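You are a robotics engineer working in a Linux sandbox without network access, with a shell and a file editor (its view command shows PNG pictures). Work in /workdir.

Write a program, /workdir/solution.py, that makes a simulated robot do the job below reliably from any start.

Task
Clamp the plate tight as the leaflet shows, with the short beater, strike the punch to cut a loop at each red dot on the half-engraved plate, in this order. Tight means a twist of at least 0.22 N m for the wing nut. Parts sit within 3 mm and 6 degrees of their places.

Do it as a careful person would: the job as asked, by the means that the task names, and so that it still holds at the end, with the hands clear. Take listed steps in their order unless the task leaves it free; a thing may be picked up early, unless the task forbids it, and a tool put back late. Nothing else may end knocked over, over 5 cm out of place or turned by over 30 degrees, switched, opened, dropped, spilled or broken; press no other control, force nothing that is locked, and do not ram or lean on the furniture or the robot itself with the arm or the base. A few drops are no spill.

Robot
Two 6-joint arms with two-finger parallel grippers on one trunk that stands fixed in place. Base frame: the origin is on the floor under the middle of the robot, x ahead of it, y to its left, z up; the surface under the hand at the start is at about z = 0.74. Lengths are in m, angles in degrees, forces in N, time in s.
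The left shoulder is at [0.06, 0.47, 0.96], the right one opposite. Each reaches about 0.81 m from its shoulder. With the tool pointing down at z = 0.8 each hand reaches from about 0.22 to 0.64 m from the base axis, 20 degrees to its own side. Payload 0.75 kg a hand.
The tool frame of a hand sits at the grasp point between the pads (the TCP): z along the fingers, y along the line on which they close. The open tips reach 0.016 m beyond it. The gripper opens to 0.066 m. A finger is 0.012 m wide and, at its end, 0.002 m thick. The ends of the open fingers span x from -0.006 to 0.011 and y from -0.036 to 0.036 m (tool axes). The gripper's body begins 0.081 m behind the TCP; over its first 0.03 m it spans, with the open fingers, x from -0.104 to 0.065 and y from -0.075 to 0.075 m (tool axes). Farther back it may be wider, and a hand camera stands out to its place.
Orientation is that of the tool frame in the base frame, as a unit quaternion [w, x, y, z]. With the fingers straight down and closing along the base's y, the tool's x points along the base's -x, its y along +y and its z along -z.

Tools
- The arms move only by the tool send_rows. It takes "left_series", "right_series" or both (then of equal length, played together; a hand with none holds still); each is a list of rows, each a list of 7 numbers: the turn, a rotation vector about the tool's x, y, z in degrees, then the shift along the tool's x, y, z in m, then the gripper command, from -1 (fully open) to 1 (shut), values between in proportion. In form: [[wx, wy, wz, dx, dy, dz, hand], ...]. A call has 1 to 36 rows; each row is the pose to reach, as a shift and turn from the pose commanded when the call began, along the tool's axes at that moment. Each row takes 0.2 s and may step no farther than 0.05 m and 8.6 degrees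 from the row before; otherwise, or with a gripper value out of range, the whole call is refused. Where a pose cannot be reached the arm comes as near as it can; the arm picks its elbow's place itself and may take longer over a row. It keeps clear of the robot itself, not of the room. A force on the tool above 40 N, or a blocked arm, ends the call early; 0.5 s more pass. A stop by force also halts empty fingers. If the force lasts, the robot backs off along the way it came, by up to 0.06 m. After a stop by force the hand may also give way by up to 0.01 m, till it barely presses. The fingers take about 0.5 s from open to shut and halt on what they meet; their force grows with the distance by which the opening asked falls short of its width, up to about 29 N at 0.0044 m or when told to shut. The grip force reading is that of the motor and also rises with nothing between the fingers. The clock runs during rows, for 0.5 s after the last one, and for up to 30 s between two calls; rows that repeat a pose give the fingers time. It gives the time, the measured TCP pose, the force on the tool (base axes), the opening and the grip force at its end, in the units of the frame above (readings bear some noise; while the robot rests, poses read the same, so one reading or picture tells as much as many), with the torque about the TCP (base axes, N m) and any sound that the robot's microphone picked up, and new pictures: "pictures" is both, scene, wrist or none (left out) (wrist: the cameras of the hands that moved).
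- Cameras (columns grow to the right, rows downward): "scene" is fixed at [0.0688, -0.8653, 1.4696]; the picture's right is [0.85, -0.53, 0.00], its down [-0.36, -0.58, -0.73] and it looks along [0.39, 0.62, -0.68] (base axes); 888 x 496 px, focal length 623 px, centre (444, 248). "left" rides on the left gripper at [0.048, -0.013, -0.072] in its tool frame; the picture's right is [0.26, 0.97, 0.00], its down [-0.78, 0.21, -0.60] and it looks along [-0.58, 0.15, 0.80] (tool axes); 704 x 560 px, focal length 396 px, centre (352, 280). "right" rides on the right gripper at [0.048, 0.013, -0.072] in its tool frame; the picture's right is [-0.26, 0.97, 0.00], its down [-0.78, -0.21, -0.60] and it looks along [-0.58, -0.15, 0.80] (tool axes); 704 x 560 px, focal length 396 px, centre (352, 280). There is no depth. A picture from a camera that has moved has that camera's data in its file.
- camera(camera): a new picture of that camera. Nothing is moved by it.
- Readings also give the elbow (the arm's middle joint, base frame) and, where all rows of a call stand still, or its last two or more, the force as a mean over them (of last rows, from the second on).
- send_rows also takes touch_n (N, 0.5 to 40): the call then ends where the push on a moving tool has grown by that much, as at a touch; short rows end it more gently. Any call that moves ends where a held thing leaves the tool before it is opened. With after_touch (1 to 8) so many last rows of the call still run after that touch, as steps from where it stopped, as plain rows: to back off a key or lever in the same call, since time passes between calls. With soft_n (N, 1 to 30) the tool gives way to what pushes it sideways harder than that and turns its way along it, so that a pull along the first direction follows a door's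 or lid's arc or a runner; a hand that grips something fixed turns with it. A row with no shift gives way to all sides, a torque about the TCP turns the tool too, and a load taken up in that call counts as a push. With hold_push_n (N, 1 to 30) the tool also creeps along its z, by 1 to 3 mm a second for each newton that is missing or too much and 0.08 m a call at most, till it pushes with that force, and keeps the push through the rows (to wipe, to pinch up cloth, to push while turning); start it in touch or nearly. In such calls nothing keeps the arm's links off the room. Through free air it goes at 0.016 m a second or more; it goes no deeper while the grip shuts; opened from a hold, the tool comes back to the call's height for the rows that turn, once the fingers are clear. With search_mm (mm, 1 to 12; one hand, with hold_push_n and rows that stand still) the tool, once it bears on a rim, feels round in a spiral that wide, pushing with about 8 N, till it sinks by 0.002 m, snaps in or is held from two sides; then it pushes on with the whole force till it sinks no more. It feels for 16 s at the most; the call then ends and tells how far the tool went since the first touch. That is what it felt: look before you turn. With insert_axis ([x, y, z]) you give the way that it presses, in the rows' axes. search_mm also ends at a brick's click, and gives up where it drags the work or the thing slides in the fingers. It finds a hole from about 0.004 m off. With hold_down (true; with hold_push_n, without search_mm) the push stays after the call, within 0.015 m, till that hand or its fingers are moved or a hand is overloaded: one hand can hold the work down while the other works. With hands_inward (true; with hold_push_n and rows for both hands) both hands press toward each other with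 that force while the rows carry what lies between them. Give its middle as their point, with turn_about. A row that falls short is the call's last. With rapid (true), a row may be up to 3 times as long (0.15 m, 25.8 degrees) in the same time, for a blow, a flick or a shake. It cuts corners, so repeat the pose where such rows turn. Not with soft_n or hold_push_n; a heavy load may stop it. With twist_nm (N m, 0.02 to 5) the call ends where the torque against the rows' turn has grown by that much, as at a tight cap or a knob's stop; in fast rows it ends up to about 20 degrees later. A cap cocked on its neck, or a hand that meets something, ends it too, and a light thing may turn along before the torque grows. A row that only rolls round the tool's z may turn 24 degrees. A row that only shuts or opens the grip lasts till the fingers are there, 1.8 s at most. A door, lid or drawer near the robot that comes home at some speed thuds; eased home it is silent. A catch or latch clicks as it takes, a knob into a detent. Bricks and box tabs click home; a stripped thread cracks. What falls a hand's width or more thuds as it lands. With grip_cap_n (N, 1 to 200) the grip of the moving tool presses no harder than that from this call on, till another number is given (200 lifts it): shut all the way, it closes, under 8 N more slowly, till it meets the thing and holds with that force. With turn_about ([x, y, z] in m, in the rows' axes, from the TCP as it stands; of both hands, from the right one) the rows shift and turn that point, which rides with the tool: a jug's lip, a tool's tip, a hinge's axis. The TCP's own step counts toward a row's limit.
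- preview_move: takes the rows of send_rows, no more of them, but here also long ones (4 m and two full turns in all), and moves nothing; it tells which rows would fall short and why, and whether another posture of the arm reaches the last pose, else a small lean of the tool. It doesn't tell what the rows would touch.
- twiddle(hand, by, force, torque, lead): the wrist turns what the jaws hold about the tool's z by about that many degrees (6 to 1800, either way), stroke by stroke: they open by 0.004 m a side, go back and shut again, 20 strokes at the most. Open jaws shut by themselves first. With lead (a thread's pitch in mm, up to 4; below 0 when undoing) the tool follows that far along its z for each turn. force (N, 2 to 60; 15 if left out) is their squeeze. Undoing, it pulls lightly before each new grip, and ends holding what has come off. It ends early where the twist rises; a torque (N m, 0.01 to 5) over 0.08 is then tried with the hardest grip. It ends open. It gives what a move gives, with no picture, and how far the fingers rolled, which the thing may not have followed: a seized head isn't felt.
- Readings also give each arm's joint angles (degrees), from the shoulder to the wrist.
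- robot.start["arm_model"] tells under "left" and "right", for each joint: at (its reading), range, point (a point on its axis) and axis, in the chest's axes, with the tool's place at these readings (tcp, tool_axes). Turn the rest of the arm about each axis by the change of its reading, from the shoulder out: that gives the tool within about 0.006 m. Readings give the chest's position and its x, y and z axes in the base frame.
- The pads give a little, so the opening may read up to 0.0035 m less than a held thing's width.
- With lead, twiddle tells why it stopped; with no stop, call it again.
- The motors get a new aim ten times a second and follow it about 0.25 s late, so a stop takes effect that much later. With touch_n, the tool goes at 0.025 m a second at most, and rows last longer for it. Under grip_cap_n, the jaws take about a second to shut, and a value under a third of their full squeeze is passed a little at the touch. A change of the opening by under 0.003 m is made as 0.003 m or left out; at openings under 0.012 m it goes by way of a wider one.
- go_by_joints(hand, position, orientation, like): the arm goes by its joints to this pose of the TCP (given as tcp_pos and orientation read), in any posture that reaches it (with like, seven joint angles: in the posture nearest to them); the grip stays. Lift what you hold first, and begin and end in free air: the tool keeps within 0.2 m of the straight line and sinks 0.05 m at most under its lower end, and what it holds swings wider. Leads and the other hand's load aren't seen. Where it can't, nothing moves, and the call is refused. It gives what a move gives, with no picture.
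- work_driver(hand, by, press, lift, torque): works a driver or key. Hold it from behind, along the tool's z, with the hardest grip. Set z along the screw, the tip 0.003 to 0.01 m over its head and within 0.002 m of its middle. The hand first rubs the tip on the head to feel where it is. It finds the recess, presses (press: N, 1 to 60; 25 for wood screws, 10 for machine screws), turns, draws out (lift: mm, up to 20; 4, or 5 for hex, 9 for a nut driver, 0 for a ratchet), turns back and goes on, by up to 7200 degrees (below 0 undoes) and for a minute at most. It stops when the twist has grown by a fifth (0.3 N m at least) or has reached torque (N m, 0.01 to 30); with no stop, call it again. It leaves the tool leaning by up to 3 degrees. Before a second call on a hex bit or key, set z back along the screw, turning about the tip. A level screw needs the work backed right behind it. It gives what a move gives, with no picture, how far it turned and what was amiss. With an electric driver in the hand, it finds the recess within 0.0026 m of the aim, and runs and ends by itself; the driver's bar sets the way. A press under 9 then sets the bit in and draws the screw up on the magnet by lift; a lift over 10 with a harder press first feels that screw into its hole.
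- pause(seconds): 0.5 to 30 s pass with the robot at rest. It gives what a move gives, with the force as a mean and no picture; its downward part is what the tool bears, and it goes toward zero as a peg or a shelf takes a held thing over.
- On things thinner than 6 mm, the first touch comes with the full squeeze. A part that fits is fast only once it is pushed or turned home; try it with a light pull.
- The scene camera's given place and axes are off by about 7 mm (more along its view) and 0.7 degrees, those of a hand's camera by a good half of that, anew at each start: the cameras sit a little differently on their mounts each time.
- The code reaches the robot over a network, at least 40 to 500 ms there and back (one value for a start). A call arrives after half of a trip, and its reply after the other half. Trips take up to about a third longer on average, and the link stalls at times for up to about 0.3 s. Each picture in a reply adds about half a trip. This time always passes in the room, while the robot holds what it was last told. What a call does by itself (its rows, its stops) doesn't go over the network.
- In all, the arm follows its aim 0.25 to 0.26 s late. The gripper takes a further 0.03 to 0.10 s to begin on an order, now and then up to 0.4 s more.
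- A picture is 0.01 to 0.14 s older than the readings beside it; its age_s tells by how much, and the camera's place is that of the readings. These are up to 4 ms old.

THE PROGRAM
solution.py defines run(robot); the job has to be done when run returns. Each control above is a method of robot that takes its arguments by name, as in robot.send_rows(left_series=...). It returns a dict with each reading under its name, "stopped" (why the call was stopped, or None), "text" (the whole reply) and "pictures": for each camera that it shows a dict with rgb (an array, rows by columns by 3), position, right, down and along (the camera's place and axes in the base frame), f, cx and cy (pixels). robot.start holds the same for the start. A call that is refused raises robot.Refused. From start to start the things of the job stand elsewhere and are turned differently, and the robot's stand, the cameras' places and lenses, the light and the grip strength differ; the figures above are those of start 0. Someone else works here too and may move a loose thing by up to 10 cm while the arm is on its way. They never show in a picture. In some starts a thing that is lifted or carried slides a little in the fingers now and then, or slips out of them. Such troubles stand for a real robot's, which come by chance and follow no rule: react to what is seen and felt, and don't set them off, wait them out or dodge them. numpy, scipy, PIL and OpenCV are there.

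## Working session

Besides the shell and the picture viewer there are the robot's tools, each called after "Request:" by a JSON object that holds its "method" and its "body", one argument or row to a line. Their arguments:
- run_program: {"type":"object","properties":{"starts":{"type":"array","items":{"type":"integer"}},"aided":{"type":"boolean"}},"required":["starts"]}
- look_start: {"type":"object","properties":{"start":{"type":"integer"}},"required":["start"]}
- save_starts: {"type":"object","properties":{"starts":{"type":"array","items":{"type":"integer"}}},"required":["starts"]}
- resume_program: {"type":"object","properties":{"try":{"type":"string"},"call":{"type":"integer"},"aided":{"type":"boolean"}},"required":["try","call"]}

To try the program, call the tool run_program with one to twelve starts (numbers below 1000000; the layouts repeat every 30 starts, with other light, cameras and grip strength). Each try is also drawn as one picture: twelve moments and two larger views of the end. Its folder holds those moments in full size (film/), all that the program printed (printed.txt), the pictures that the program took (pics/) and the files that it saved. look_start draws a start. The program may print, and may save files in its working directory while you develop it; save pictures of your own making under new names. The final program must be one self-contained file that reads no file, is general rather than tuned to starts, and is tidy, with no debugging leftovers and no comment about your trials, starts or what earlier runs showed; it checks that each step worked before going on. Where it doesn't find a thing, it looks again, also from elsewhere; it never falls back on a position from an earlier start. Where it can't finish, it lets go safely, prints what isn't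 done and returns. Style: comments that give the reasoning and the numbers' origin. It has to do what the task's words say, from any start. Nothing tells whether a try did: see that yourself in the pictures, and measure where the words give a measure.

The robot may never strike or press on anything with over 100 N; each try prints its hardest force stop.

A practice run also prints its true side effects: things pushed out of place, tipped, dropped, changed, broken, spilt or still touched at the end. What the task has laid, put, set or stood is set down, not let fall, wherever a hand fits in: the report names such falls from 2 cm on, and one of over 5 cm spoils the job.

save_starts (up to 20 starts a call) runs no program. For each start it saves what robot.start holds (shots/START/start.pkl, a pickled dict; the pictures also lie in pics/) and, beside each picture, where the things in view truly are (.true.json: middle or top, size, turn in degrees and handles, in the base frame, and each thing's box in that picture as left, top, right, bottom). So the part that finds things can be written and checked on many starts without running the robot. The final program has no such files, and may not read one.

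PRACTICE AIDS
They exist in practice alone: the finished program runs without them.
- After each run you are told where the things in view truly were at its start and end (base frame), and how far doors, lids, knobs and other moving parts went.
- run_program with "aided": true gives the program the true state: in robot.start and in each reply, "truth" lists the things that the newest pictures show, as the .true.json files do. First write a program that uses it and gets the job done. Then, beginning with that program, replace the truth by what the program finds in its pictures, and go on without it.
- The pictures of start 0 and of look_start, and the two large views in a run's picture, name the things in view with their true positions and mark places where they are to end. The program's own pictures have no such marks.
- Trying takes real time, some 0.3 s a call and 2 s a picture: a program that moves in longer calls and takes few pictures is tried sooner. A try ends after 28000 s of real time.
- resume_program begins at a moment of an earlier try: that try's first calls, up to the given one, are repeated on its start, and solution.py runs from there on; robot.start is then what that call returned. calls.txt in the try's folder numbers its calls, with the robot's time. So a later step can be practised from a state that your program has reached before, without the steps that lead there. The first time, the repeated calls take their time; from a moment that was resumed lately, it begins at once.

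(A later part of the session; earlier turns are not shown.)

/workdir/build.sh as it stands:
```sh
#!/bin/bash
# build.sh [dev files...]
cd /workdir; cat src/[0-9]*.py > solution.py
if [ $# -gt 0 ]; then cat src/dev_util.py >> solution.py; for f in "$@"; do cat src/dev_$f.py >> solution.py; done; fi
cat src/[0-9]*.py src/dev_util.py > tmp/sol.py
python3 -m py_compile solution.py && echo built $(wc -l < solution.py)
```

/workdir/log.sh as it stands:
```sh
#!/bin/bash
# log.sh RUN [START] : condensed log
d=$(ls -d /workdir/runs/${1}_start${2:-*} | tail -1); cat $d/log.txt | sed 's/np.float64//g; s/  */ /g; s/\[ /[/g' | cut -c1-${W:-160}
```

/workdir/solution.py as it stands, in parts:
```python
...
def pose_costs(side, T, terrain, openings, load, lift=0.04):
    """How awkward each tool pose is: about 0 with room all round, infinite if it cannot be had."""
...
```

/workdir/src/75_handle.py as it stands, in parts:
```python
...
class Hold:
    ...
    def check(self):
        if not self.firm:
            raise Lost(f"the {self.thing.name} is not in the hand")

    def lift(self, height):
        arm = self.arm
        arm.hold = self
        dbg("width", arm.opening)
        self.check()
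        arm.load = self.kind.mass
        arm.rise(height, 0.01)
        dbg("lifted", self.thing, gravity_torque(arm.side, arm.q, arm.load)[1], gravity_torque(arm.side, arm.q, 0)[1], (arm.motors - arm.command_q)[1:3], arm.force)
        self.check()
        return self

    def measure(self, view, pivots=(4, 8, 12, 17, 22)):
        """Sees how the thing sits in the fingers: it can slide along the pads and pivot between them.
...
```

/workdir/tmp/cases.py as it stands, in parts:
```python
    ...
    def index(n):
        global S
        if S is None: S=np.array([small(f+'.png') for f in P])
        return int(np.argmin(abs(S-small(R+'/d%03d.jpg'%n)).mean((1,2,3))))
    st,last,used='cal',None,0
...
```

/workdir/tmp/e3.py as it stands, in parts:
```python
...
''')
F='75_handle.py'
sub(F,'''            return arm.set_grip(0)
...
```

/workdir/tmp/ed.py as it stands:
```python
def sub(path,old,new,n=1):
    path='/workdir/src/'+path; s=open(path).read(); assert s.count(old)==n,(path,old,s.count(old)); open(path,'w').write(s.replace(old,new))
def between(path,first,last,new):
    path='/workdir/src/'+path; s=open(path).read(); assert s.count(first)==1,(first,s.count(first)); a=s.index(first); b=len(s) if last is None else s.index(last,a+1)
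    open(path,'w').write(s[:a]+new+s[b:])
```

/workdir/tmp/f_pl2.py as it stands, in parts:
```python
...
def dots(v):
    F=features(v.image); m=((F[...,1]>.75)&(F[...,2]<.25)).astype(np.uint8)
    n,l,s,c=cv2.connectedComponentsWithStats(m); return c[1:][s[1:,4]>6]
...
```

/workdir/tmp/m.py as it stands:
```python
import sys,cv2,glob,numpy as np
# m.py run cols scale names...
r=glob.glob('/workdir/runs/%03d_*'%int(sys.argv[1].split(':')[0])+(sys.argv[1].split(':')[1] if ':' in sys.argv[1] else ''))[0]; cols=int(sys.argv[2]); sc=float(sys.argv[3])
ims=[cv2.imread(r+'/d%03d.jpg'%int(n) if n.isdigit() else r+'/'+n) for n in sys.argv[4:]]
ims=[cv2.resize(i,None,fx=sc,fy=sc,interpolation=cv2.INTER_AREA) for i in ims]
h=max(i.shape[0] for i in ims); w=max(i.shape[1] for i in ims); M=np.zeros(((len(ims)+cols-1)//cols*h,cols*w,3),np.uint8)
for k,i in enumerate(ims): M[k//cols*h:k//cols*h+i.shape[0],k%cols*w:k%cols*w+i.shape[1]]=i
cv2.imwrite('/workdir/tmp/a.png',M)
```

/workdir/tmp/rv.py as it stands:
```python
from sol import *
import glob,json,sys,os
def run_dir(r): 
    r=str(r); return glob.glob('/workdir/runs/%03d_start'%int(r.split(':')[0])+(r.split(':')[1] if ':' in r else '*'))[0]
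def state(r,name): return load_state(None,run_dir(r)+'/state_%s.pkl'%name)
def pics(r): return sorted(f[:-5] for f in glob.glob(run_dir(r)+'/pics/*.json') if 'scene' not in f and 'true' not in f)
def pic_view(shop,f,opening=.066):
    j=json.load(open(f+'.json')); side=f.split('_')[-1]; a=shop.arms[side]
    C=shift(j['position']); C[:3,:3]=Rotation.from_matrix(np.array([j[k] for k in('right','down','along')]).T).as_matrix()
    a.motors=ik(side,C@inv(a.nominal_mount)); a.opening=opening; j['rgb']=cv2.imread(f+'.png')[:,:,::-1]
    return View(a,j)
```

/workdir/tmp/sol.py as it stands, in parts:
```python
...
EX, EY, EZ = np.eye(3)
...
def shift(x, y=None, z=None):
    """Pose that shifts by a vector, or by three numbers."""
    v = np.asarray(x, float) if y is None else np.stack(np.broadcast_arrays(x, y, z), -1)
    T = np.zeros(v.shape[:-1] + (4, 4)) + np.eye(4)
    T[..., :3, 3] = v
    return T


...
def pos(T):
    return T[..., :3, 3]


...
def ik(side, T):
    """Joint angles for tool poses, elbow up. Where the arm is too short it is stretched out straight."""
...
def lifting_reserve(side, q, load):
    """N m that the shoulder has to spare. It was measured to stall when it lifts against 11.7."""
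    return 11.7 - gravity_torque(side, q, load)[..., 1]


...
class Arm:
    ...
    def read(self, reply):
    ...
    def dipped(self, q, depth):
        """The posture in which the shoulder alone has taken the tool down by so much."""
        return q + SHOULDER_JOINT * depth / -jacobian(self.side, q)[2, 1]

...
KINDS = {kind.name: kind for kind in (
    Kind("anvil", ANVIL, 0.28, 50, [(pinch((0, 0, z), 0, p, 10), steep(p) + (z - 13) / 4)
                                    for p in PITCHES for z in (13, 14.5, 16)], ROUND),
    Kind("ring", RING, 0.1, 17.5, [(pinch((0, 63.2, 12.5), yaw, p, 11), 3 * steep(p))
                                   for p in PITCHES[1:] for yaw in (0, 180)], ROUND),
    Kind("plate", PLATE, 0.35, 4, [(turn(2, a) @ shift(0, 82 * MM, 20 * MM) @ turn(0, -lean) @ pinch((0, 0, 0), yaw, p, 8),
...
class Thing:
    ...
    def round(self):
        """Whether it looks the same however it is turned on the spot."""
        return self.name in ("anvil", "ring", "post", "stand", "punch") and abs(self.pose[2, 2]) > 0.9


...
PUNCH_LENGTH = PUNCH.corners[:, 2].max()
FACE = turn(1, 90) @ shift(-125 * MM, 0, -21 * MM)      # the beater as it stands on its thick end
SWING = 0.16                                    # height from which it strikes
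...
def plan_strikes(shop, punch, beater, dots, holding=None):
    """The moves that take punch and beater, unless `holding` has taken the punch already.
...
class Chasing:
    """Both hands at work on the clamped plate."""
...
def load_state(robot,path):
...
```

```bash
cd /workdir; cat src/85_strike.py
```

```text
# ----------------------------------------------------------------------------------------------
# Striking the punch. One hand holds it from the side, well under its head. The other holds the
# beater at its balance and strikes with the thick end; between blows it stands aside, and its
# camera tells where the tip is and what has become of the dot.
# ----------------------------------------------------------------------------------------------

KINDS["punch"] = Kind("punch", PUNCH, 0.1, 11.6,
                      [(pinch((0, 0, z), 0, p, 6), abs(p - 74) / 15 + (z - 60) / 15)
                       for p in (68, 74, 80) for z in (60, 66, 72)], ROUND, play=((4, 0.5, 0.8), (1, 1.5, 1)))
KINDS["punch"].wide = 45 * MM                   # its head and its lean in the stand must pass too
# Off the table it can be taken only with the very ends of the fingers.
FALLEN_PUNCH = Kind("punch", PUNCH, 0.1, 12, [(pinch((0, 0, 75), 0, p, d), abs(p - 70) / 15 + (d - 11) / 2)
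                                              for p in (55, 62, 70, 78) for d in (11, 12.5)], ROUND)
KINDS["beater"] = Kind("beater", BEATER, 0.3, 46,
                       [(pinch((x, 0, 19), yaw, p, 4), steep(p) + abs(x - 16) / 12)
                        for p in PITCHES[:-3] for x in (10, 16, 22) for yaw in (0, 180)], np.eye(4),
                       play=((8, 2, 2), (1, 6, 1)))
KINDS["beater"].held_shape = BEATER.plain(2.5)
PUNCH_IN_GLARE = PUNCH.plain(1.2)
PUNCH_LENGTH = PUNCH.corners[:, 2].max()
FACE = turn(1, 90) @ shift(-125 * MM, 0, -21 * MM)      # the beater as it stands on its thick end
SWING = 0.16                                    # height from which it strikes
# How far the command of a blow goes beyond the punch's head, row by row. A blow that dwells there is
# harder, but it bends the wrist, and that turns the beater in the fingers.
BLOWS = ([0.07], [0.06, 0.06], [0.07, 0.07], [0.08, 0.08], [0.08, 0.08])


def plan_strikes(shop, punch, beater, dots, holding=None):
    """The moves that take punch and beater, unless `holding` has taken the punch already.
    Each ends at the turn in which the tool is held over the dots."""
    holder = holding.side if holding else shop.nearest_arm(punch.middle).side
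    striker = SIDES[holder == SIDES[0]]
    starts = {thing: start_station(shop, thing, shop.terrain(thing)) for thing in (punch, beater)}
    skin = np.concatenate([cover(solid, 8 * MM) for solid in BEATER.solids])

    def moves(thing, side, costs):
        """From the costs at the dots, by grip and turn: the moves, the cheapest first."""
        kind, start, k = KINDS[thing.name], starts[thing], SIDES.index(side)
        costs = costs + (start.costs[k] + kind.grip_costs)[:, None]
        for grip, spin in zip(*np.unravel_index(np.argsort(costs, None), costs.shape)):
            yield SimpleNamespace(kind=kind, side=side, grip=kind.grips[grip], cost=costs[grip, spin],
                                  start=start.poses[start.choice[k, grip]], end=ROUND[spin])

    def striking(holding, dot):
        """What each grip and turn of the beater costs with the other hand holding the punch on a dot."""
        q = ik(holder, shift(dot) @ holding.end @ holding.grip)
        terrain = Terrain(shop.standing(punch, beater) + arm_shapes(holder, q, holding.kind.width))
        kind, heads = KINDS["beater"], shift(dot + PUNCH_LENGTH * EZ) @ ROUND @ FACE
        costs = pose_costs(striker, heads @ kind.grips[:, None], terrain, (kind.width,), kind.mass, SWING)
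        # Beater and fingers have to pass that hand, the more widely the better, and a blow overshoots.
        for aside, cost in ((0, np.inf), (5, 0.8), (10, 0.4)):
            swayed = shift(circle(aside * MM, -aside * MM, n=6))[:, None, None] @ heads
            for T, points in ((swayed, skin), (swayed @ kind.grips[:, None], finger_points(kind.width)[::4])):
                gaps = terrain.gap(terrain.wide, T.reshape(-1, 4, 4), points).reshape(T.shape[:3])
                costs += np.where(gaps.min(0) < 2 * MM, cost if points is skin else min(cost, 1), 0)
        return costs

    kind = KINDS["punch"]
    tools = shift(dots)[:, None, None] @ ROUND @ kind.grips[:, None]
    costs = pose_costs(holder, tools, shop.terrain(punch, beater), (kind.width,), kind.mass, 0.07).max(0)
    best, best_cost = None, np.inf
    for first in [holding] if holding else itertools.islice(moves(punch, holder, costs), 12):
        if first.cost < best_cost - 0.5:
            second = next(moves(beater, striker, np.max([striking(first, dot) for dot in dots], 0)))
            if first.cost + second.cost < best_cost:
                best, best_cost = (first, second), first.cost + second.cost
    if best is None:
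        raise Failed("the hands do not reach the dots with punch and beater")
    return best


def find_dot(view, near):
    """The middle of a red dot, 6 mm across, and by how much it is redder than the brass round it."""
    chart = Chart(near[:2] - 0.012, near[:2] + 0.012, near[2], 0.2 * MM)
    F, seen = chart.lay(view)
    redder = chart.band(F[..., 1], seen, 0, 3)[0] - chart.band(F[..., 1], seen, 3.2, 4.5)[0]
    redder *= seen & (np.linalg.norm(chart.points - near, axis=-1) < 7 * MM)
    return chart.peak(redder), redder.max()


def find_point(view, dot, near):
    """Where the punch's dark point ends on the plate, within 5 mm of a guess; None if it does not show."""
    # In this mix of red and green, dot and brass are equally bright.
    colours = [np.median(sample(view.image, view.project(dot + circle(r * MM, 0))), 0)[:2] for r in (1.8, 4.2)]
    light = view.image[..., :2] @ np.linalg.lstsq(colours, np.ones(2), 0.05)[0].astype(np.float32)
    # Nearly upright lines in a plane that faces the camera: the point is the one that stays dark longest.
    eye = pos(view.camera)
    across, slope = unit(np.cross(near - eye, EZ)), (eye - near)[2] / np.linalg.norm((eye - near)[:2])
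    side, lean, up = np.meshgrid(np.arange(-5, 5, 0.15), np.arange(-0.15, 0.16, 0.025),
                                 np.arange(-7, 7 + 9 / slope, 0.2) * slope, indexing="ij")
    lines = (near + MM * ((side + lean * up)[..., None] * across + up[..., None] * EZ)).reshape(-1, up.shape[-1], 3)
    flank = MM * (1.3 + 0.06 * abs(up[0, 0, :, None])) * across
    left, middle, right = (sample(light, view.project(lines + s * flank)) for s in (-1, 0, 1))
    dark = np.clip(np.minimum(np.minimum(left, right), 1.2) - middle, 0, 0.45)
    k = np.argmax(np.cumsum(dark[:, ::-1] - 0.12, 1).max(1))
    steps = np.correlate(dark[k], np.r_[-np.ones(10), 0, np.ones(10)] / 10, "valid")[:51]
    ray = lines[k, 10 + np.argmax(steps)] - eye
    return eye + ray * (near - eye)[2] / ray[2] if steps.max() > 0.1 else None


def shows_loop(view, dot, others):
    """Whether a pale line runs round a dot; None if too much of the brass there is hidden or in glare."""
    rays = dot + np.arange(2.5, 14, 0.25)[:, None, None] * circle(MM, 0)
    blue = sample(view.image[..., 2], view.project(rays))
    clear = view.inside(view.project(rays[30])) & ~view.hidden(rays[30], others) & (blue[-12:].min(0) < 215)
    # A fresh cut is a quarter bluer than even the brightest brass 2 mm beside it; grain is under a tenth.
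    ridges = ((blue[8:-8] + 10) / (np.maximum(blue[:-16], blue[16:]) + 10)).max(0)
    dbg("ridge", clear.mean(), np.median(ridges[clear]) if clear.any() else 0.0)
    return bool(np.median(ridges[clear]) > 1.12) if clear.mean() > 0.55 else None


def turn_back(hold, home):
    """A blow can swing the beater round in the fingers till its thick end meets the hand. So the hand
    comes down on an arc about the thin end, which stays on the table and turns it back."""
    arm, tool, skin = hold.arm, home @ hold.grip, hold.skin
    swings = about(BEATER.corners[:, 0].min() * EX, turn(1, np.arange(-70, -5, 10)))
    arc = shift(pos(home @ swings @ hold.grip) - pos(tool)) @ tool
    hold.skin = np.r_[skin, apply(about(pos(hold.grip), turn(1, -55)), skin)]
    hold.carry(shift(0.03 * EZ) @ arc[0] @ inv(hold.grip))
    hold.skin = skin
    arm.follow([posture(arm.side, T, arm.q) for T in arc], 0.01)


def sight_stand(shop, arm, tool=None):
    """Sees where the punch's stand is now, from near a tool pose or else from above; gives the views."""
    stand, = shop.named("stand")
    for attempt in range(3):
        if tool is None:
            views = shop.peek(arm, stand.middle + 0.06 * EZ, 0.15, -60, 10)
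        else:
            shop.travel(arm, lookout(shop, arm, stand, shift(pos(stand.pose)) @ tool, shop.terrain()))
            views = [arm.look()]
        fit = refit(shop, views, stand)
        dbg("stand", stand, *views, fit, (pos(fit.pose) - pos(stand.pose)) * 1e3)
        if fit.match > 0.45:
            stand.pose = fit.pose
            return views
        shop.find_again(stand)
    raise Failed("the punch's stand is not seen clearly")


def find_punch(shop, punch):
    """Looks for the punch in its stand, and else wherever it may have fallen."""
    stand, = shop.named("stand")
    last, punch.pose = punch.pose, stand.pose @ shift(PUNCH_IN_STAND * EZ)
    views = sight_stand(shop, shop.nearest_arm(stand.middle))
    punch.pose = stand.pose @ shift(PUNCH_IN_STAND * EZ)
    fit = refit(shop, views, punch)
    dbg("punch in stand?", punch, *views, fit)
    if fit.match < 0.4:
        punch.pose = shift(pos(last)) @ turn(1, 90)
        shop.find_again(punch)


def return_punch(hold, pose):
    """Stands the punch in its stand, turned as in this pose."""
    shop, arm, punch = hold.shop, hold.arm, hold.thing
    shop.end_waiting()
    upright = shift(PUNCH_IN_STAND * EZ) @ turn(2, heading(pose[:3, 0]))
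    sight_stand(shop, arm, upright @ hold.grip)
    seat = shift(pos(shop.named("stand")[0].pose)) @ upright
    depth = STAND.corners[:, 2].max() - PUNCH_IN_STAND
    for attempt in range(4):
        hold.carry(shift((depth + 0.015) * EZ) @ seat)
        view = arm.look()
        fit = hold.measure(view)
        dbg("punch over stand", punch, view, fit)
        arm.descend(hold.line_up(shift((depth - 8 * MM) * EZ) @ seat, 0.015, MM))
        if hold.above(seat) < depth - 4 * MM:
            break
        arm.rise(0.015, 0.006)
        hold.settled = hold.grip
    else:
        raise Failed("the punch does not go into its stand")
    arm.follow(arm.line(arm.tool, shift(1.5 * MM * EZ) @ seat @ hold.grip, 0.005), 0.004)
    dbg("in stand", (pos(hold.pose) - pos(seat)) * 1e3, arm.force)
    hold.release(0.002)
    arm.set_grip(KINDS["punch"].wide)
    arm.follow(arm.line(arm.tool, arm.tool @ shift(0, 0, -0.035)), 0.01)
    punch.pose = seat
    view = arm.look()
    fit = refit(shop, [view], punch)
    dbg("punch back", punch, view, fit)
    if fit.match < 0.4:
        raise Moved(punch)


def pick_up_punch(shop, punch):
    """Takes the punch from where it has fallen to its stand."""
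    kind, terrain = FALLEN_PUNCH, shop.terrain(punch)
    seat = shop.named("stand")[0].pose @ shift(PUNCH_IN_STAND * EZ)
    for attempt in range(3):
        move = Move(kind, *(Station(kind, T, terrain, (kind.width, kind.wide)) for T in (punch.pose, seat)))
        dbg("pick up", move.side, move.cost)
        hold = np.isfinite(move.cost) and take(shop, punch, move)
        if hold:
            return return_punch(hold, move.end)
    raise Failed("no hand can pick up the punch")


class Chasing:
    """Both hands at work on the clamped plate."""

    def __init__(self, shop):
        self.shop = shop
        self.plate, self.stand = shop.named("plate")[0], shop.named("stand")[0]
        self.tools = shop.named("punch")[0], shop.named("beater")[0]
        self.dots = apply(self.plate.pose, DOTS)
        self.uncut = list(range(len(DOTS)))
        self.holding = self.striking = None     # the plans for punch and beater
        self.home = None                        # where the beater was first taken, till it is back
        self.post = None                        # the posture in which the striking arm stands aside
        self.poor = []                          # directions from which the dots showed badly
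        self.bias = np.zeros(3)                 # where the holding arm must aim, less where the dot is

    @property
    def punch(self):
        return self.shop.hold_on(self.tools[0])

    @property
    def beater(self):
        return self.shop.hold_on(self.tools[1])

    def take_punch(self):
        shop, punch = self.shop, self.tools[0]
        for attempt in range(4):
            if self.punch:
                return
            # A second view from the side tells how far away the slim punch is.
            views = sight_stand(shop, shop.nearest_arm(self.stand.middle))
            punch.pose = self.stand.pose @ shift(PUNCH_IN_STAND * EZ)
            self.holding = plan_strikes(shop, *self.tools, self.dots)[0]
            take(shop, punch, self.holding, 0.05, views)
        raise Failed("the punch could not be taken")

    def take_beater(self):
        shop, beater = self.shop, self.tools[1]
        for attempt in range(4):
            if self.beater:
                self.home = self.beater.origin if self.home is None else self.home
                return
            self.striking = plan_strikes(shop, *self.tools, self.dots, self.holding)[1]
            take(shop, beater, self.striking)
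        raise Failed("the beater could not be taken")

    def return_beater(self):
        if self.home is not None:
            self.take_beater()
            if self.beater.measure(self.beater.arm.look()).match < 0.45:
                turn_back(self.beater, self.home)
            set_down(self.beater, self.home)
            self.home = None

    def mind_punch(self, *poses):
        """Makes the holding arm an obstacle for the other, as it is and with the punch at these poses."""
        hold, arm = self.punch, self.punch.arm
        self.shop.waiting, self.shop.in_the_way = arm, []
        for q in [arm.q] + [ik(arm.side, T @ hold.grip) for T in poses]:
            self.shop.in_the_way += arm_shapes(arm.side, q, arm.opening) + [(PUNCH, fk(arm.side, q) @ inv(hold.grip))]

    def screens(self):
        """What may hide the punch or the plate from the striking hand's camera."""
        return self.shop.solids(self.plate.middle, self.plate) + [
            (solid, T) for shape, T in self.shop.in_the_way if shape is not PUNCH for solid in shape.solids]

    def aside(self, dot):
        """A posture of the striking arm from which its camera sees the tip on a dot, past the beater."""
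        shop, hold, n = self.shop, self.beater, 12000
        arm, terrain = hold.arm, shop.terrain()
        # Random turns of the hand, each with the dot at a random place in the upper part of the picture.
        yaw, lean, pitch, u, v, distance = shop.rng.uniform((-70, -35, -90, -0.75, -0.55, 0.13),
                                                            (70, 35, 90, 0.75, 0.1, 0.26), (n, 6)).T
        axes = turn(2, yaw) @ self.striking.end @ FACE @ self.striking.grip @ turn(0, lean) @ turn(1, pitch)
        sight = arm.mount @ shift(distance[:, None] * unit(np.c_[u, v, np.ones(n)]))
        tools = shift(dot - pos(axes @ sight)) @ axes
        marks = dot + np.r_[circle(5, 0, n=4), circle(13, 0, n=8), circle(7, 20, n=4), circle(7, 45, n=4)] * MM
        view, seen = imagined(arm, np.eye(4), arm.opening), apply(inv(tools), marks).reshape(-1, 3)
        beater = [(solid, inv(hold.grip)) for solid in BEATER.solids]
        clear = (view.inside(view.project(seen), 20) & ~view.hidden(seen, beater, 3 * MM)).reshape(n, -1)
        # The lines of sight have to come out of the plate inside its rim.
        eyes, rim = pos(tools @ arm.mount), pos(self.plate.pose) + 0.03 * EZ
        rays = eyes[:, None] - marks
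        exits = marks + rays * np.maximum(rim - marks, 0)[:, 2:] / np.maximum(rays[..., 2:], MM)
        clear &= np.linalg.norm((exits - rim)[..., :2], axis=-1) < PLATE.hollow[0] * MM + 3 * MM
        q = ik(arm.side, tools)
        far = abs(q - ik(arm.side, shift(dot + PUNCH_LENGTH * EZ) @ self.striking.end @ FACE @ hold.grip)).max(1)
        reserve = lifting_reserve(arm.side, q, arm.load)
        # Seen from straight above, the plate mirrors the ceiling lights.
        scores = (3 * clear.mean(1) - 5 * distance - abs(angle_between(eyes - dot, EZ) - 48) / 25 - (far / 90) ** 2
                  - (2 * np.maximum(1.2 - reserve, 0)) ** 2 - sum(2 * np.exp(-(angle_between(eyes - dot, way) / 18) ** 2)
                                                                  for way in self.poor))
        scores[(joint_room(q) < 3) | (reserve < 0.4) | ~clear[:, :4].all(1)] = -np.inf
        others, skin = self.screens(), hand_skin(arm, arm.opening)
        best, best_score = None, -np.inf
        for k in np.argsort(-scores):
            if scores[k] <= best_score:
                break
            if terrain.gap(terrain.wide, tools[k:k + 1], skin)[0] > 0.015:
                hidden = imagined(arm, tools[k], arm.opening).hidden(marks, others, 3 * MM)
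                score = scores[k] - 3 * (hidden & clear[k]).mean() - 3 * (hidden | ~clear[k])[:12].mean()
                if score > best_score:
                    best, best_score = q[k], score
        if best is None:
            raise Failed("there is no view of the punch's tip")
        dbg("aside", best_score, best, lifting_reserve(arm.side, best, arm.load))
        return best

    def watch(self, k):
        """Looks from aside till dot k shows well. Gives the view, the dot's place there, what may hide
        things, and whether its loop is cut."""
        for attempt in range(6):
            hold = self.beater
            self.post = self.aside(self.dots[k]) if self.post is None else self.post
            if abs(hold.arm.q - self.post).max() > 3:
                self.shop.travel(hold.arm, self.post)
            view = hold.arm.look()
            held = hold.measure(view)
            others = self.screens() + [(solid, hold.pose) for solid in BEATER.solids]
            fit = fit_shape([view], PLATE, self.plate.pose, freedom([2, 2, 1], [0.4] * 3), (10, 7, 5, 3, 3), others)
            dot, redder = find_dot(view, apply(fit.pose, DOTS)[k] if fit.match > 0.4 else self.dots[k])
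            cut = shows_loop(view, dot, others)
            dbg("watch", view, (BEATER, held), (PLATE, fit), float(redder), cut, (dot - self.dots[k]) * 1e3,
                untwist(self.striking.grip @ inv(hold.grip)) * ([1e3] * 3 + [57.3] * 3))
            # A dot is redder by 0.4 to 0.8, but by under 0.1 where the plate mirrors a lamp.
            if redder > 0.3 and cut is not None:
                return view, dot, others, cut
            self.look_elsewhere(view, dot)
            if held.match < 0.45:
                self.poor.pop()                 # it was the beater that was in the way
                self.return_beater()
                self.take_beater()
        raise Failed("a dot on the plate is not seen clearly")

    def sight_tip(self, view, offset, dot, others):
        """Where the punch's tip stands, and whether that is exact. `offset` is how the two arms differ."""
        hold = self.punch
        for pivot in (0, 6, -6, 12, -12, 18, -18):
            grip = hold.grip @ turn(1, pivot)
            guess = shift(offset) @ hold.arm.tool @ inv(grip)
            guess[2, 3] = dot[2]
            fit = fit_shape([view], PUNCH_IN_GLARE, guess, freedom([4, 4, 0.2], [2, 2, 0.01]), (14, 9, 6, 4, 3, 3), others)
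            if fit.match > (0.55 if pivot else 0.45):
                dbg("tip", view, (PUNCH, fit), pivot, (pos(fit.pose) - dot) * 1e3, angle_between(fit.pose[:3, 2], EZ))
                if pivot:
                    hold.grip = hold.settled = grip
                point = None if pivot else find_point(view, dot, pos(fit.pose))
                return pos(fit.pose) if point is None else point, point is not None
        point = find_point(view, dot, dot)
        return point, point is not None

    def stand_punch(self, k):
        """Stands the punch on dot k; gives False if the loop there turns out to be cut already."""
        hold, arm = self.punch, self.punch.arm
        view = arm.look()
        fit = hold.measure(view, ())
        dbg("punch", view, (PUNCH, fit), untwist(self.holding.grip @ inv(hold.grip)) * ([1e3] * 3 + [57.3] * 3))
        for attempt in range(12):
            goal = shift(self.dots[k] + self.bias) @ self.holding.end
            arm.descend(hold.line_up(goal, 10 * MM), 3 * MM)
            # The tip is on the plate when the hand no longer follows the shoulder's command.
            for _ in range(4):
                before = hold.above(goal)
                arm.ease([arm.dipped(arm.aim, 3 * MM)], 0.003)
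                dbg("lower", before * 1e3, hold.above(goal) * 1e3)
                if before - hold.above(goal) < 1.3 * MM:
                    break
            self.mind_punch()
            view, dot, others, cut = self.watch(k)
            if cut:
                return False
            tip, exact = self.sight_tip(view, dot - self.dots[k] - self.bias, dot, others)
            if tip is not None:
                miss = (tip - dot) * [1, 1, 0]
                self.bias = pos(hold.pose) - self.dots[k] - miss
                dbg("miss", exact, miss * 1e3, (pos(hold.pose) - pos(goal)) * 1e3, arm.force, self.bias * 1e3, tru(self.shop, self.beater.arm, 'punch'))
                # The joints' jumps scatter the tip by about a millimetre; the dot's radius is three.
                if exact and np.linalg.norm(miss) < (1.1 + 0.15 * attempt) * MM:
                    return True
            if not exact and attempt % 3 == 2:
                self.look_elsewhere(view, dot)
            arm.rise(10 * MM, 0.006)
        raise Failed("the punch does not come to stand on its dot")

    def look_elsewhere(self, view, dot):
        self.post = None
        self.poor.append(pos(view.camera) - dot)

    def blow(self, beyond):
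        """One blow, by the shoulder alone. The arm trails its command by a quarter of a second, so the
        command goes some way beyond the punch's head for the beater to be at speed when it gets there."""
        hold, arm = self.beater, self.beater.arm
        head = shift(pos(self.punch.pose @ shift(PUNCH_LENGTH * EZ)) - self.bias) @ self.striking.end @ FACE
        touch = posture(arm.side, head @ hold.grip, arm.q)
        top = arm.dipped(touch, -SWING)
        self.shop.travel(arm, top)
        depths = [beyond[0] - 0.13, *beyond, -0.015]        # 0.13 m is nearly a rapid row's limit
        with contextlib.suppress(Stopped):      # the blow has landed all the same
            arm.drive(top, [arm.dipped(touch, depth) for depth in depths], 0.15, rapid=True)
        if arm.reply["stopped"]: dbg("STOP", arm.reply["stopped"])
        arm.follow([top], 0.03)

    def cut(self, k):
        """Strikes, harder each time, till a loop shows round dot k."""
        goal = shift(self.dots[k] + self.bias) @ self.holding.end
        self.mind_punch(goal, shift(0.02 * EZ) @ goal)
        self.post = self.aside(self.dots[k])
        self.shop.travel(self.beater.arm, self.post)
        for beyond in BLOWS:
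            cut = not self.stand_punch(k)
            if not cut:
                self.blow(beyond)
                view, dot, _, cut = self.watch(k)
                dbg("blow", k, beyond, cut, tru(self.shop, self.beater.arm, 'punch'), tru(self.shop, self.beater.arm, 'plate'))
                if not cut and beyond is not BLOWS[0]:
                    self.look_elsewhere(view, dot)
            self.punch.arm.rise(0.015, 0.006)
            self.mind_punch()
            if cut:
                return self.uncut.remove(k)
        raise Failed("the blows cut no loop")

    def work(self):
        """Goes on from wherever the work stands."""
        shop, (punch, beater) = self.shop, self.tools
        if not (self.punch or shop.in_stand(punch)):
            self.return_beater()
            pick_up_punch(shop, punch)
        if self.uncut:
            self.take_punch()
            self.punch.carry(shift(self.dots[self.uncut[0]] + 0.03 * EZ) @ self.holding.end)
            self.mind_punch()
            self.take_beater()
            while self.uncut:
                self.cut(self.uncut[0])
        self.return_beater()
        if self.punch:
            return_punch(self.punch, self.punch.origin)

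    def finish(self):
        shop, missing = self.shop, []
        for attempt in range(10):
            try:
                shop.end_waiting()
                while missing:
                    (find_punch if missing[0].name == "punch" else Shop.find_again)(shop, missing[0])
                    missing.pop(0)
                return self.work()
            except (Lost, Stopped) as trouble:
                missing += get_clear(shop, trouble)
        raise Failed("punch and beater keep slipping or catching")
```

```bash
cd /workdir; W=220 ./log.sh 085 204 | sed -n '/^\[1425 /,/^\[1500 /p' | cut -c1-200 | grep -v "line_up\|descend\|lower\|ridge"| head -50; grep -c "was blocked" runs/0[78]*/log.txt | grep -v ":0"; python3 tmp/m.py 85:207 2 0.7 15 16
```

```text
runs/071_start142/log.txt:4
runs/071_start146/log.txt:4
runs/085_start188/log.txt:2
runs/085_start204/log.txt:4
```

View /workdir/tmp/a.png

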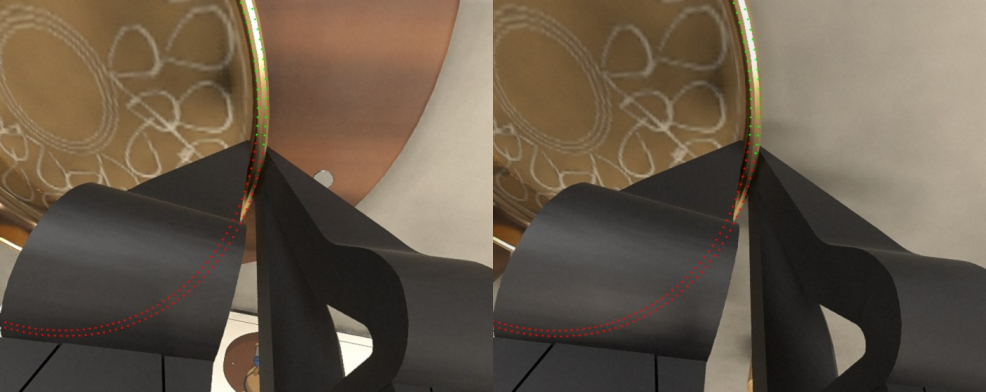

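```bash
cd /workdir; grep -v "line_up\|descend\|lower\|ridge" runs/085_start204/log.txt | grep -B12 -A14 -m1 "was blocked" | cut -c1-210; echo; grep -v "line_up\|descend\|lower\|ridge" runs/085_start188/log.txt | grep -B9 -A6 -m1 "was blocked" | cut -c1-210; for r in 071_start142 071_start146; do grep -v "line_up\|descend\|lower\|ridge" runs/$r/log.txt | grep -B2 "TROUBLE.*was blocked" | cut -c1-150; done; sed -n 1450,1458p runs/085_start204/calls.txt
```

```text
[1431 2701s] width 0.0104
[1432 2703s] lifted punch 8.217 7.756 [ 2.87 -0.82] [ 7.3 -3.8 -5.9]
[1435 2718s] take beater m0.97/190 [-0.9  1.3  1. ] #155
[1438 2727s] at [-0.16  0.03 -0.14] [-0.99  0.45 -0.27] 7.326424
[1439 2729s] width 0.047
[1440 2730s] lifted beater 8.912 7.593 [3.51 0.59] [ 1.1  0.4 -9. ]
[1440 2730s] aside 0.08385 [ 40.27  35.67  75.1   12.89  40.26 -24.1 ] 1.204
[1442 2739s] punch m0.86/118 [ 0.18 -1.21  1.06 -1.26 -0.39 -0.05] #156
[1450 2749s] watch m0.84/45 m0.75/73 0.6006 False [ 0.07 -2.3  -0.46] [-5.19 -0.07  2.32 -0.07  1.07  0.26] #157
[1450 2749s] tip m0.79/43 0 [-0.2  1.   0. ] 0.8009 #158
[1450 2749s] miss True [-0.18 -0.39  0.  ] [ 0.48 -0.13 -2.21] [-2.7  4.2  5.5] [ 0.66  0.26 -2.21] [-48.6  26.4  80.5] y-107.0 t1
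[1453 2758s] TEXT stops so far: 1
[1453 2758s] TEXT stopped in row 7 (right hand): the arm was blocked; the commanded pose is now the measured one
[1453 2758s] TROUBLE stopped in row 7 (right hand): the arm was blocked; the commanded pose is now the measured one
[1456 2762s] anchor [0.   0.01 0.02 0.05 0.03 0.02]
[1457 2765s] TROUBLE stopped in row 9 (right hand): the arm was blocked; the commanded pose is now the measured one
[1460 2769s] anchor [ 0.01  0.04 -0.08 -0.   -0.01  0.01]
[1461 2771s] TROUBLE stopped in row 7 (right hand): the arm was blocked; the commanded pose is now the measured one
[1464 2775s] anchor [ 0.02  0.01 -0.02  0.01 -0.02  0.  ]
[1466 2782s] aside -0.5451 [ 37.31  33.95  79.16  12.77  41.4  -26.19] 1.5
[1468 2790s] punch m0.88/115 [ 0.04 -0.99  1.19 -1.1  -0.34 -0.02] #159
[1477 2803s] watch m0.77/43 m0.74/53 0.5141 True [ 0.18 -1.36 -1.3 ] [-6.58 -0.01 12.95  0.07 20.49  0.63] #160
[1478 2805s] aside 0.6667 [ 43.07  28.96  75.13  23.62  76.82 -95.05] 2.303
[1480 2813s] punch m0.85/117 [-0.2  -0.8   1.23 -0.91 -0.14 -0.01] #161
[1488 2825s] watch m0.74/43 m0.53/96 0.4428 False [-0.19 -2.56 -0.74] [-5.66 -0.32 14.29  0.12 22.22  0.75] #162
[1488 2825s] tip m0.92/50 0 [ 0.24 -0.16  0.  ] 0.2253 #163
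[1488 2825s] miss True [-0.03 -0.91  0.  ] [ 1.01 -1.05 -0.12] [-1.9  4.4  5.3] [ 1.7   0.13 -2.33] [-53.5   3.4  80.5] y-104.0 t1

[1915 3354s] punch m0.85/118 [ 2.65  0.18  3.51 -0.02 -0.21 -0.05] #215
[1926 3367s] watch m0.96/68 m0.69/72 0.6343 False [ 0.28 -0.52 -0.25] [ 8.84 -0.43  3.82  0.43 -0.17  0.02] #216
[1926 3367s] tip m0.90/42 0 [ 0.9  -1.62  0.  ] 0.6004 #217
[1926 3367s] miss True [ 0.62 -2.36  0.  ] [ 1.57 -2.49 -0.22] [-0.2  0.4  4.7] [ 0.95 -0.13 -0.22] [-46.1  20.4  80.5] y-99.0 t0
[1934 3377s] watch m0.97/69 m0.69/72 0.6524 False [ 0.26 -0.41 -0.31] [ 8.67 -0.47  3.86  0.44 -0.23 -0.02] #218
[1934 3377s] tip m0.89/44 0 [0.46 0.61 0.  ] 0.8015 #219
[1934 3377s] miss True [ 0.04 -0.1   0.  ] [ 0.63 -0.03 -0.13] [-2.   4.7  7.3] [ 1.53 -0.06 -0.36] [-47.1  22.4  80.5] y-99.0 t0
[1935 3378s] anchor [ 0.02 -0.03  0.24 -0.04 -0.16 -0.13]
[1938 3389s] TEXT stops so far: 1
[1938 3389s] TEXT stopped in row 7 (right hand): the arm was blocked; the commanded pose is now the measured one
[1938 3389s] TROUBLE stopped in row 7 (right hand): the arm was blocked; the commanded pose is now the measured one
[1941 3393s] anchor [ 0.01 -0.03  0.18 -0.16  0.    0.01]
[1943 3401s] ADRIFT left 0.03 [ 0.02 -1.25 -0.2  -0.23  0.04  0.53] [ -63.   36.  100.  105.   55. -137.]
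[1943 3401s] aside -0.07822 [ 39.26  33.38  72.39   7.58  47.64 -16.03] 1.336
[1945 3409s] punch m0.87/118 [ 2.81 -0.26  3.45 -0.41 -0.25 -0.14] #220
[1946 3410s] anchor [-0.03  0.   -0.02 -0.06  0.1  -0.02]
1450 2749.3 s send_rows
1451 2754.7 s send_rows
1452 2756.2 s send_rows
1453 2758.3 s send_rows
1454 2759.7 s send_rows
1455 2761.0 s send_rows
1456 2762.5 s go_by_joints
1457 2764.9 s send_rows
1458 2766.2 s send_rows
```

```bash
cd /workdir/tmp; cat > fh.py <<'E'
from rv import *
for r in sys.argv[1:]:
    f='/workdir/runs/%s/state_tight.pkl'%r
    if not os.path.exists(f): continue
    shop=load_state(None,f); c=Chasing(shop)
    h,s=plan_strikes(shop,*c.tools,c.dots)
    out=[]
    for d in c.dots[[0,2]]:
        q=ik(s.side,shift(d+PUNCH_LENGTH*EZ)@s.end@FACE@s.grip); a=shop.arms[s.side]; top=a.dipped(q,-SWING)
        out.append('%s res %.2f top %.2f'%(q.round(),lifting_reserve(s.side,q,.3),lifting_reserve(s.side,top,.3)))
    L=open('/workdir/runs/%s/log.txt'%r).read()
    print(r,'cost %.1f'%s.cost,*out,'blocked',L.count('TROUBLE stopped in row')and L.count('was blocked'),flush=True)
E
(python3 fh.py 085_start188 085_start204 085_start192 085_start195 085_start197 071_start142 > o1.txt &  python3 fh.py 085_start199 085_start203 083_start150 083_start151 083_start152 083_start154 > o2.txt; wait); cat o1.txt o2.txt; cd ..;  for r in 071_start142 071_start146; do grep "was blocked" runs/$r/log.txt | cut -c1-150; done
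```

```text
085_start188 cost 0.1 [  38.   45.   65.  102.   62. -113.] res 0.39 top 1.36 [  34.   40.   75.  102.   66. -118.] res 1.03 top 2.11 blocked 2
085_start204 cost 0.2 [  38.   46.   64.  101.   62. -113.] res 0.34 top 1.31 [  34.   40.   75.  102.   66. -117.] res 1.02 top 2.11 blocked 4
085_start192 cost 0.1 [  26.   24.  105.  102.   76. -130.] res 3.31 top 4.85 [  20.   21.  109.   98.   81. -131.] res 3.81 top 5.51 blocked 0
085_start195 cost 0.2 [ 37.  46.  65. 102.  62.  66.] res 0.38 top 1.33 [ 33.  41.  75. 102.  67.  62.] res 1.01 top 2.06 blocked 0
085_start197 cost 0.1 [  26.   24.  105.  102.   75. -130.] res 3.33 top 4.87 [  20.   21.  110.   98.   80. -131.] res 3.86 top 5.57 blocked 0
071_start142 cost 0.1 [  42.   38.   79.  107.   60. -122.] res 1.14 top 2.22 [  37.   33.   89.  107.   65. -125.] res 1.85 top 3.05 blocked 0
085_start199 cost 0.0 [ 29.  32.  91. 107.  66.  53.] res 2.00 top 3.20 [ 24.  29.  97. 105.  71.  52.] res 2.53 top 3.85 blocked 0
085_start203 cost 0.6 [  38.   49.   65.  113.   67. -122.] res 0.27 top 1.12 [  34.   44.   75.  113.   72. -125.] res 0.88 top 1.84 blocked 0
083_start150 cost 0.1 [  31.   32.   91.   98.   77. -123.] res 2.29 top 3.65 [  25.   28.   97.   96.   81. -125.] res 2.87 top 4.37 blocked 0
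083_start151 cost 0.0 [ 39.  30.  94. 115.  59.  49.] res 2.05 top 3.22 [ 34.  26. 102. 113.  64.  47.] res 2.70 top 3.99 blocked 0
083_start152 cost 0.0 [ 34.  27. 101. 112.  64.  47.] res 2.63 top 3.91 [ 28.  23. 107. 109.  69.  46.] res 3.27 top 4.69 blocked 0
083_start154 cost 0.0 [  26.   25.  102.  102.   75. -129.] res 3.12 top 4.61 [  21.   22.  107.   98.   80. -130.] res 3.64 top 5.29 blocked 0
[1251 2260s] TEXT stopped in row 6 (right hand): the arm was blocked; the commanded pose is now the measured one
[1251 2260s] STOP stopped in row 6 (right hand): the arm was blocked; the commanded pose is now the measured one
[1278 2304s] STOP stopped in row 6 (right hand): the arm was blocked; the commanded pose is now the measured one
[1295 2334s] STOP stopped in row 6 (right hand): the arm was blocked; the commanded pose is now the measured one
[1591 2712s] TEXT stopped in row 6 (right hand): the arm was blocked; the commanded pose is now the measured one
[1591 2712s] STOP stopped in row 6 (right hand): the arm was blocked; the commanded pose is now the measured one
[1607 2741s] STOP stopped in row 6 (right hand): the arm was blocked; the commanded pose is now the measured one
[1643 2803s] STOP stopped in row 6 (right hand): the arm was blocked; the commanded pose is now the measured one
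```

```bash
cd /workdir/tmp; cat > fh.py <<'E'
from rv import *
import sol
for r in sys.argv[1:]:
  for load in (.3,.4,.48):
    KINDS['beater'].mass=load
    f='/workdir/runs/%s/state_tight.pkl'%r
    shop=load_state(None,f); c=Chasing(shop)
    h,s=plan_strikes(shop,*c.tools,c.dots)
    d=c.dots[0]
    q=ik(s.side,shift(d+PUNCH_LENGTH*EZ)@s.end@FACE@s.grip); a=shop.arms[s.side]; top=a.dipped(q,-SWING)
    print(r,load,'cost %.1f %.1f'%(h.cost,s.cost),'%s res %.2f top %.2f %s'%(q.round(),lifting_reserve(s.side,q,.3),lifting_reserve(s.side,top,.3),top.round()),pos(s.grip)*1e3,flush=True)
E
(python3 fh.py 085_start188 085_start195 > o1.txt &  python3 fh.py 085_start204 085_start203 > o2.txt; wait); cat o1.txt o2.txt
```

```text
085_start188 0.3 cost 1.3 0.1 [  38.   45.   65.  102.   62. -113.] res 0.39 top 1.36 [  38.   31.   65.  102.   62. -113.] [13.2  0.  23. ]
085_start188 0.4 cost 1.3 0.6 [43. 34. 73. 79. 38. 88.] res 0.94 top 2.11 [43. 20. 73. 79. 38. 88.] [17.26  0.   23.72]
085_start188 0.48 cost 1.5 2.1 [ 44.  32.  83. 112.  33.  58.] res 1.18 top 2.26 [ 44.  18.  83. 112.  33.  58.] [18.06  0.   23.43]
085_start195 0.3 cost 1.2 0.2 [ 37.  46.  65. 102.  62.  66.] res 0.38 top 1.33 [ 37.  31.  65. 102.  62.  66.] [18.8  0.  23. ]
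085_start195 0.4 cost 1.2 0.7 [42. 34. 73. 79. 38. 88.] res 0.95 top 2.12 [42. 20. 73. 79. 38. 88.] [17.26  0.   23.72]
085_start195 0.48 cost 1.4 2.0 [ 44.  32.  83. 112.  33.  59.] res 1.19 top 2.28 [ 44.  18.  83. 112.  33.  59.] [18.06  0.   23.43]
085_start204 0.3 cost 1.1 0.2 [  38.   46.   64.  101.   62. -113.] res 0.34 top 1.31 [  38.   31.   64.  101.   62. -113.] [13.2  0.  23. ]
085_start204 0.4 cost 1.3 0.5 [  42.   38.   79.  118.   48. -128.] res 0.88 top 1.89 [  42.   24.   79.  118.   48. -128.] [13.2  0.  23. ]
085_start204 0.48 cost 1.3 2.5 [ 47.  30.  85. 125.  25.  49.] res 1.30 top 2.41 [ 47.  16.  85. 125.  25.  49.] [12.06  0.   23.43]
085_start203 0.3 cost 1.1 0.6 [  38.   49.   65.  113.   67. -122.] res 0.27 top 1.12 [  38.   35.   65.  113.   67. -122.] [13.94  0.   23.43]
085_start203 0.4 cost 1.5 2.7 [  42.   42.   80.  131.   57. -139.] res 0.75 top 1.61 [  42.   28.   80.  131.   57. -139.] [19.94  0.   23.43]
085_start203 0.48 cost 1.5 9.0 [  45.   40.   85.  141.   53. -149.] res 0.93 top 1.80 [  45.   26.   85.  141.   53. -149.] [19.94  0.   23.43]
```

```bash
cd /workdir/tmp; cat > e5.py <<'E'
from ed import *
F='85_strike.py'
sub(F,'''        costs = pose_costs(striker, heads @ kind.grips[:, None], terrain, (kind.width,), kind.mass, SWING)
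''','''        # A blow ends below the head, where the shoulder bears more; 50 g more load allow for that.
        costs = pose_costs(striker, heads @ kind.grips[:, None], terrain, (kind.width,), kind.mass + 0.05, SWING)
''')
F='75_handle.py'
sub(F,'''        held = hold.measure(view)
        if hold.pivoted''','''        held = hold.measure(view)
        if hold.pivoted''')
sub(F,'''        self.check()
        starts = itertools.chain(''','''        self.check()
        if self.thing.name == "plate":          # the short arc of its rim that shows fits any pivot
            pivots = ()
        starts = itertools.chain(''')
E
python3 e5.py; cd ..; ./build.sh r; cd tmp; sed -i 's/for load in (.3,.4,.48)/for load in (.3,)/' fh.py; (python3 fh.py 085_start188 085_start195 > o1.txt &  python3 fh.py 085_start204 085_start203 > o2.txt; wait); cat o1.txt o2.txt; python3 lint.py ../solution.py; cp -r ../src src_bak_s17
```

```text
built 3277
085_start188 0.3 cost 1.3 0.2 [  40.   41.   73.  109.   54. -120.] res 0.68 top 1.67 [  40.   27.   73.  109.   54. -120.] [13.2  0.  23. ]
085_start195 0.3 cost 1.2 0.2 [39. 39. 71. 94. 50. 72.] res 0.73 top 1.80 [39. 25. 71. 94. 50. 72.] [18.06  0.   23.43]
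085_start204 0.3 cost 1.1 0.3 [  39.   41.   73.  108.   54. -120.] res 0.64 top 1.63 [  39.   27.   73.  108.   54. -120.] [13.2  0.  23. ]
085_start203 0.3 cost 1.5 0.6 [  42.   41.   80.  130.   57. -139.] res 0.77 top 1.66 [  42.   27.   80.  130.   57. -139.] [13.94  0.   23.43]
unused masses gravity_torque
unused spots runs_across
unused steer stir
unused k genexpr
unused like likely_spots
unused edges likely_spots
unused worth clearest
unused near judged
unused beside table_colour
unused judge plan_rake
unused low plan_rake
unused high plan_rake
unused spread plan_rake
unused y judge
unused z judge
unused without standing
unused side sweep
unused goal fit_part
unused name genexpr
unused striking plan_strikes
unused beater work
unused n draw
unused global EY
unused global mont
unused global truth_pose
unused global load_state
unused global dev_places
unused method View on_plane
unused attr misfit
```

```bash
cd /workdir; cat > tmp/ends.py <<'E'
import sys,glob,re,cv2,numpy as np
ims=[]
for d in sorted(glob.glob('/workdir/runs/%03d_*'%int(sys.argv[1]))):
    try: m=re.findall(r'\] end .*#(\d+)',open(d+'/log.txt').read())
    except FileNotFoundError: continue
    if not m: continue
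    im=cv2.imread(d+'/d%03d.jpg'%int(m[-1])); f=im.astype(float)
    red=(f[...,2]>1.9*f[...,1])&(f[...,2]>120)&(f[...,1]<1.5*f[...,0]+10); red[330:]=0
    y,x=np.nonzero(red); c=(int(np.median(x)),int(np.median(y))) if len(x)>20 else (352,150)
    c=(np.clip(c[0],120,584),np.clip(c[1],100,460))
    crop=cv2.resize(im[c[1]-100:c[1]+100,c[0]-120:c[0]+120],None,fx=1.65,fy=1.65,interpolation=cv2.INTER_CUBIC)
    cv2.putText(crop,d.split('start')[-1],(5,25),0,.9,(255,255,255),2); ims.append(crop)
h,w=ims[0].shape[:2]; M=np.zeros(((len(ims)+3)//4*h,4*w,3),np.uint8)
for k,i in enumerate(ims): M[k//4*h:k//4*h+h,k%4*w:k%4*w+w]=i
cv2.imwrite('/workdir/tmp/a.png',M)
E
python3 tmp/ends.py 85
```

```text
(no output)
```

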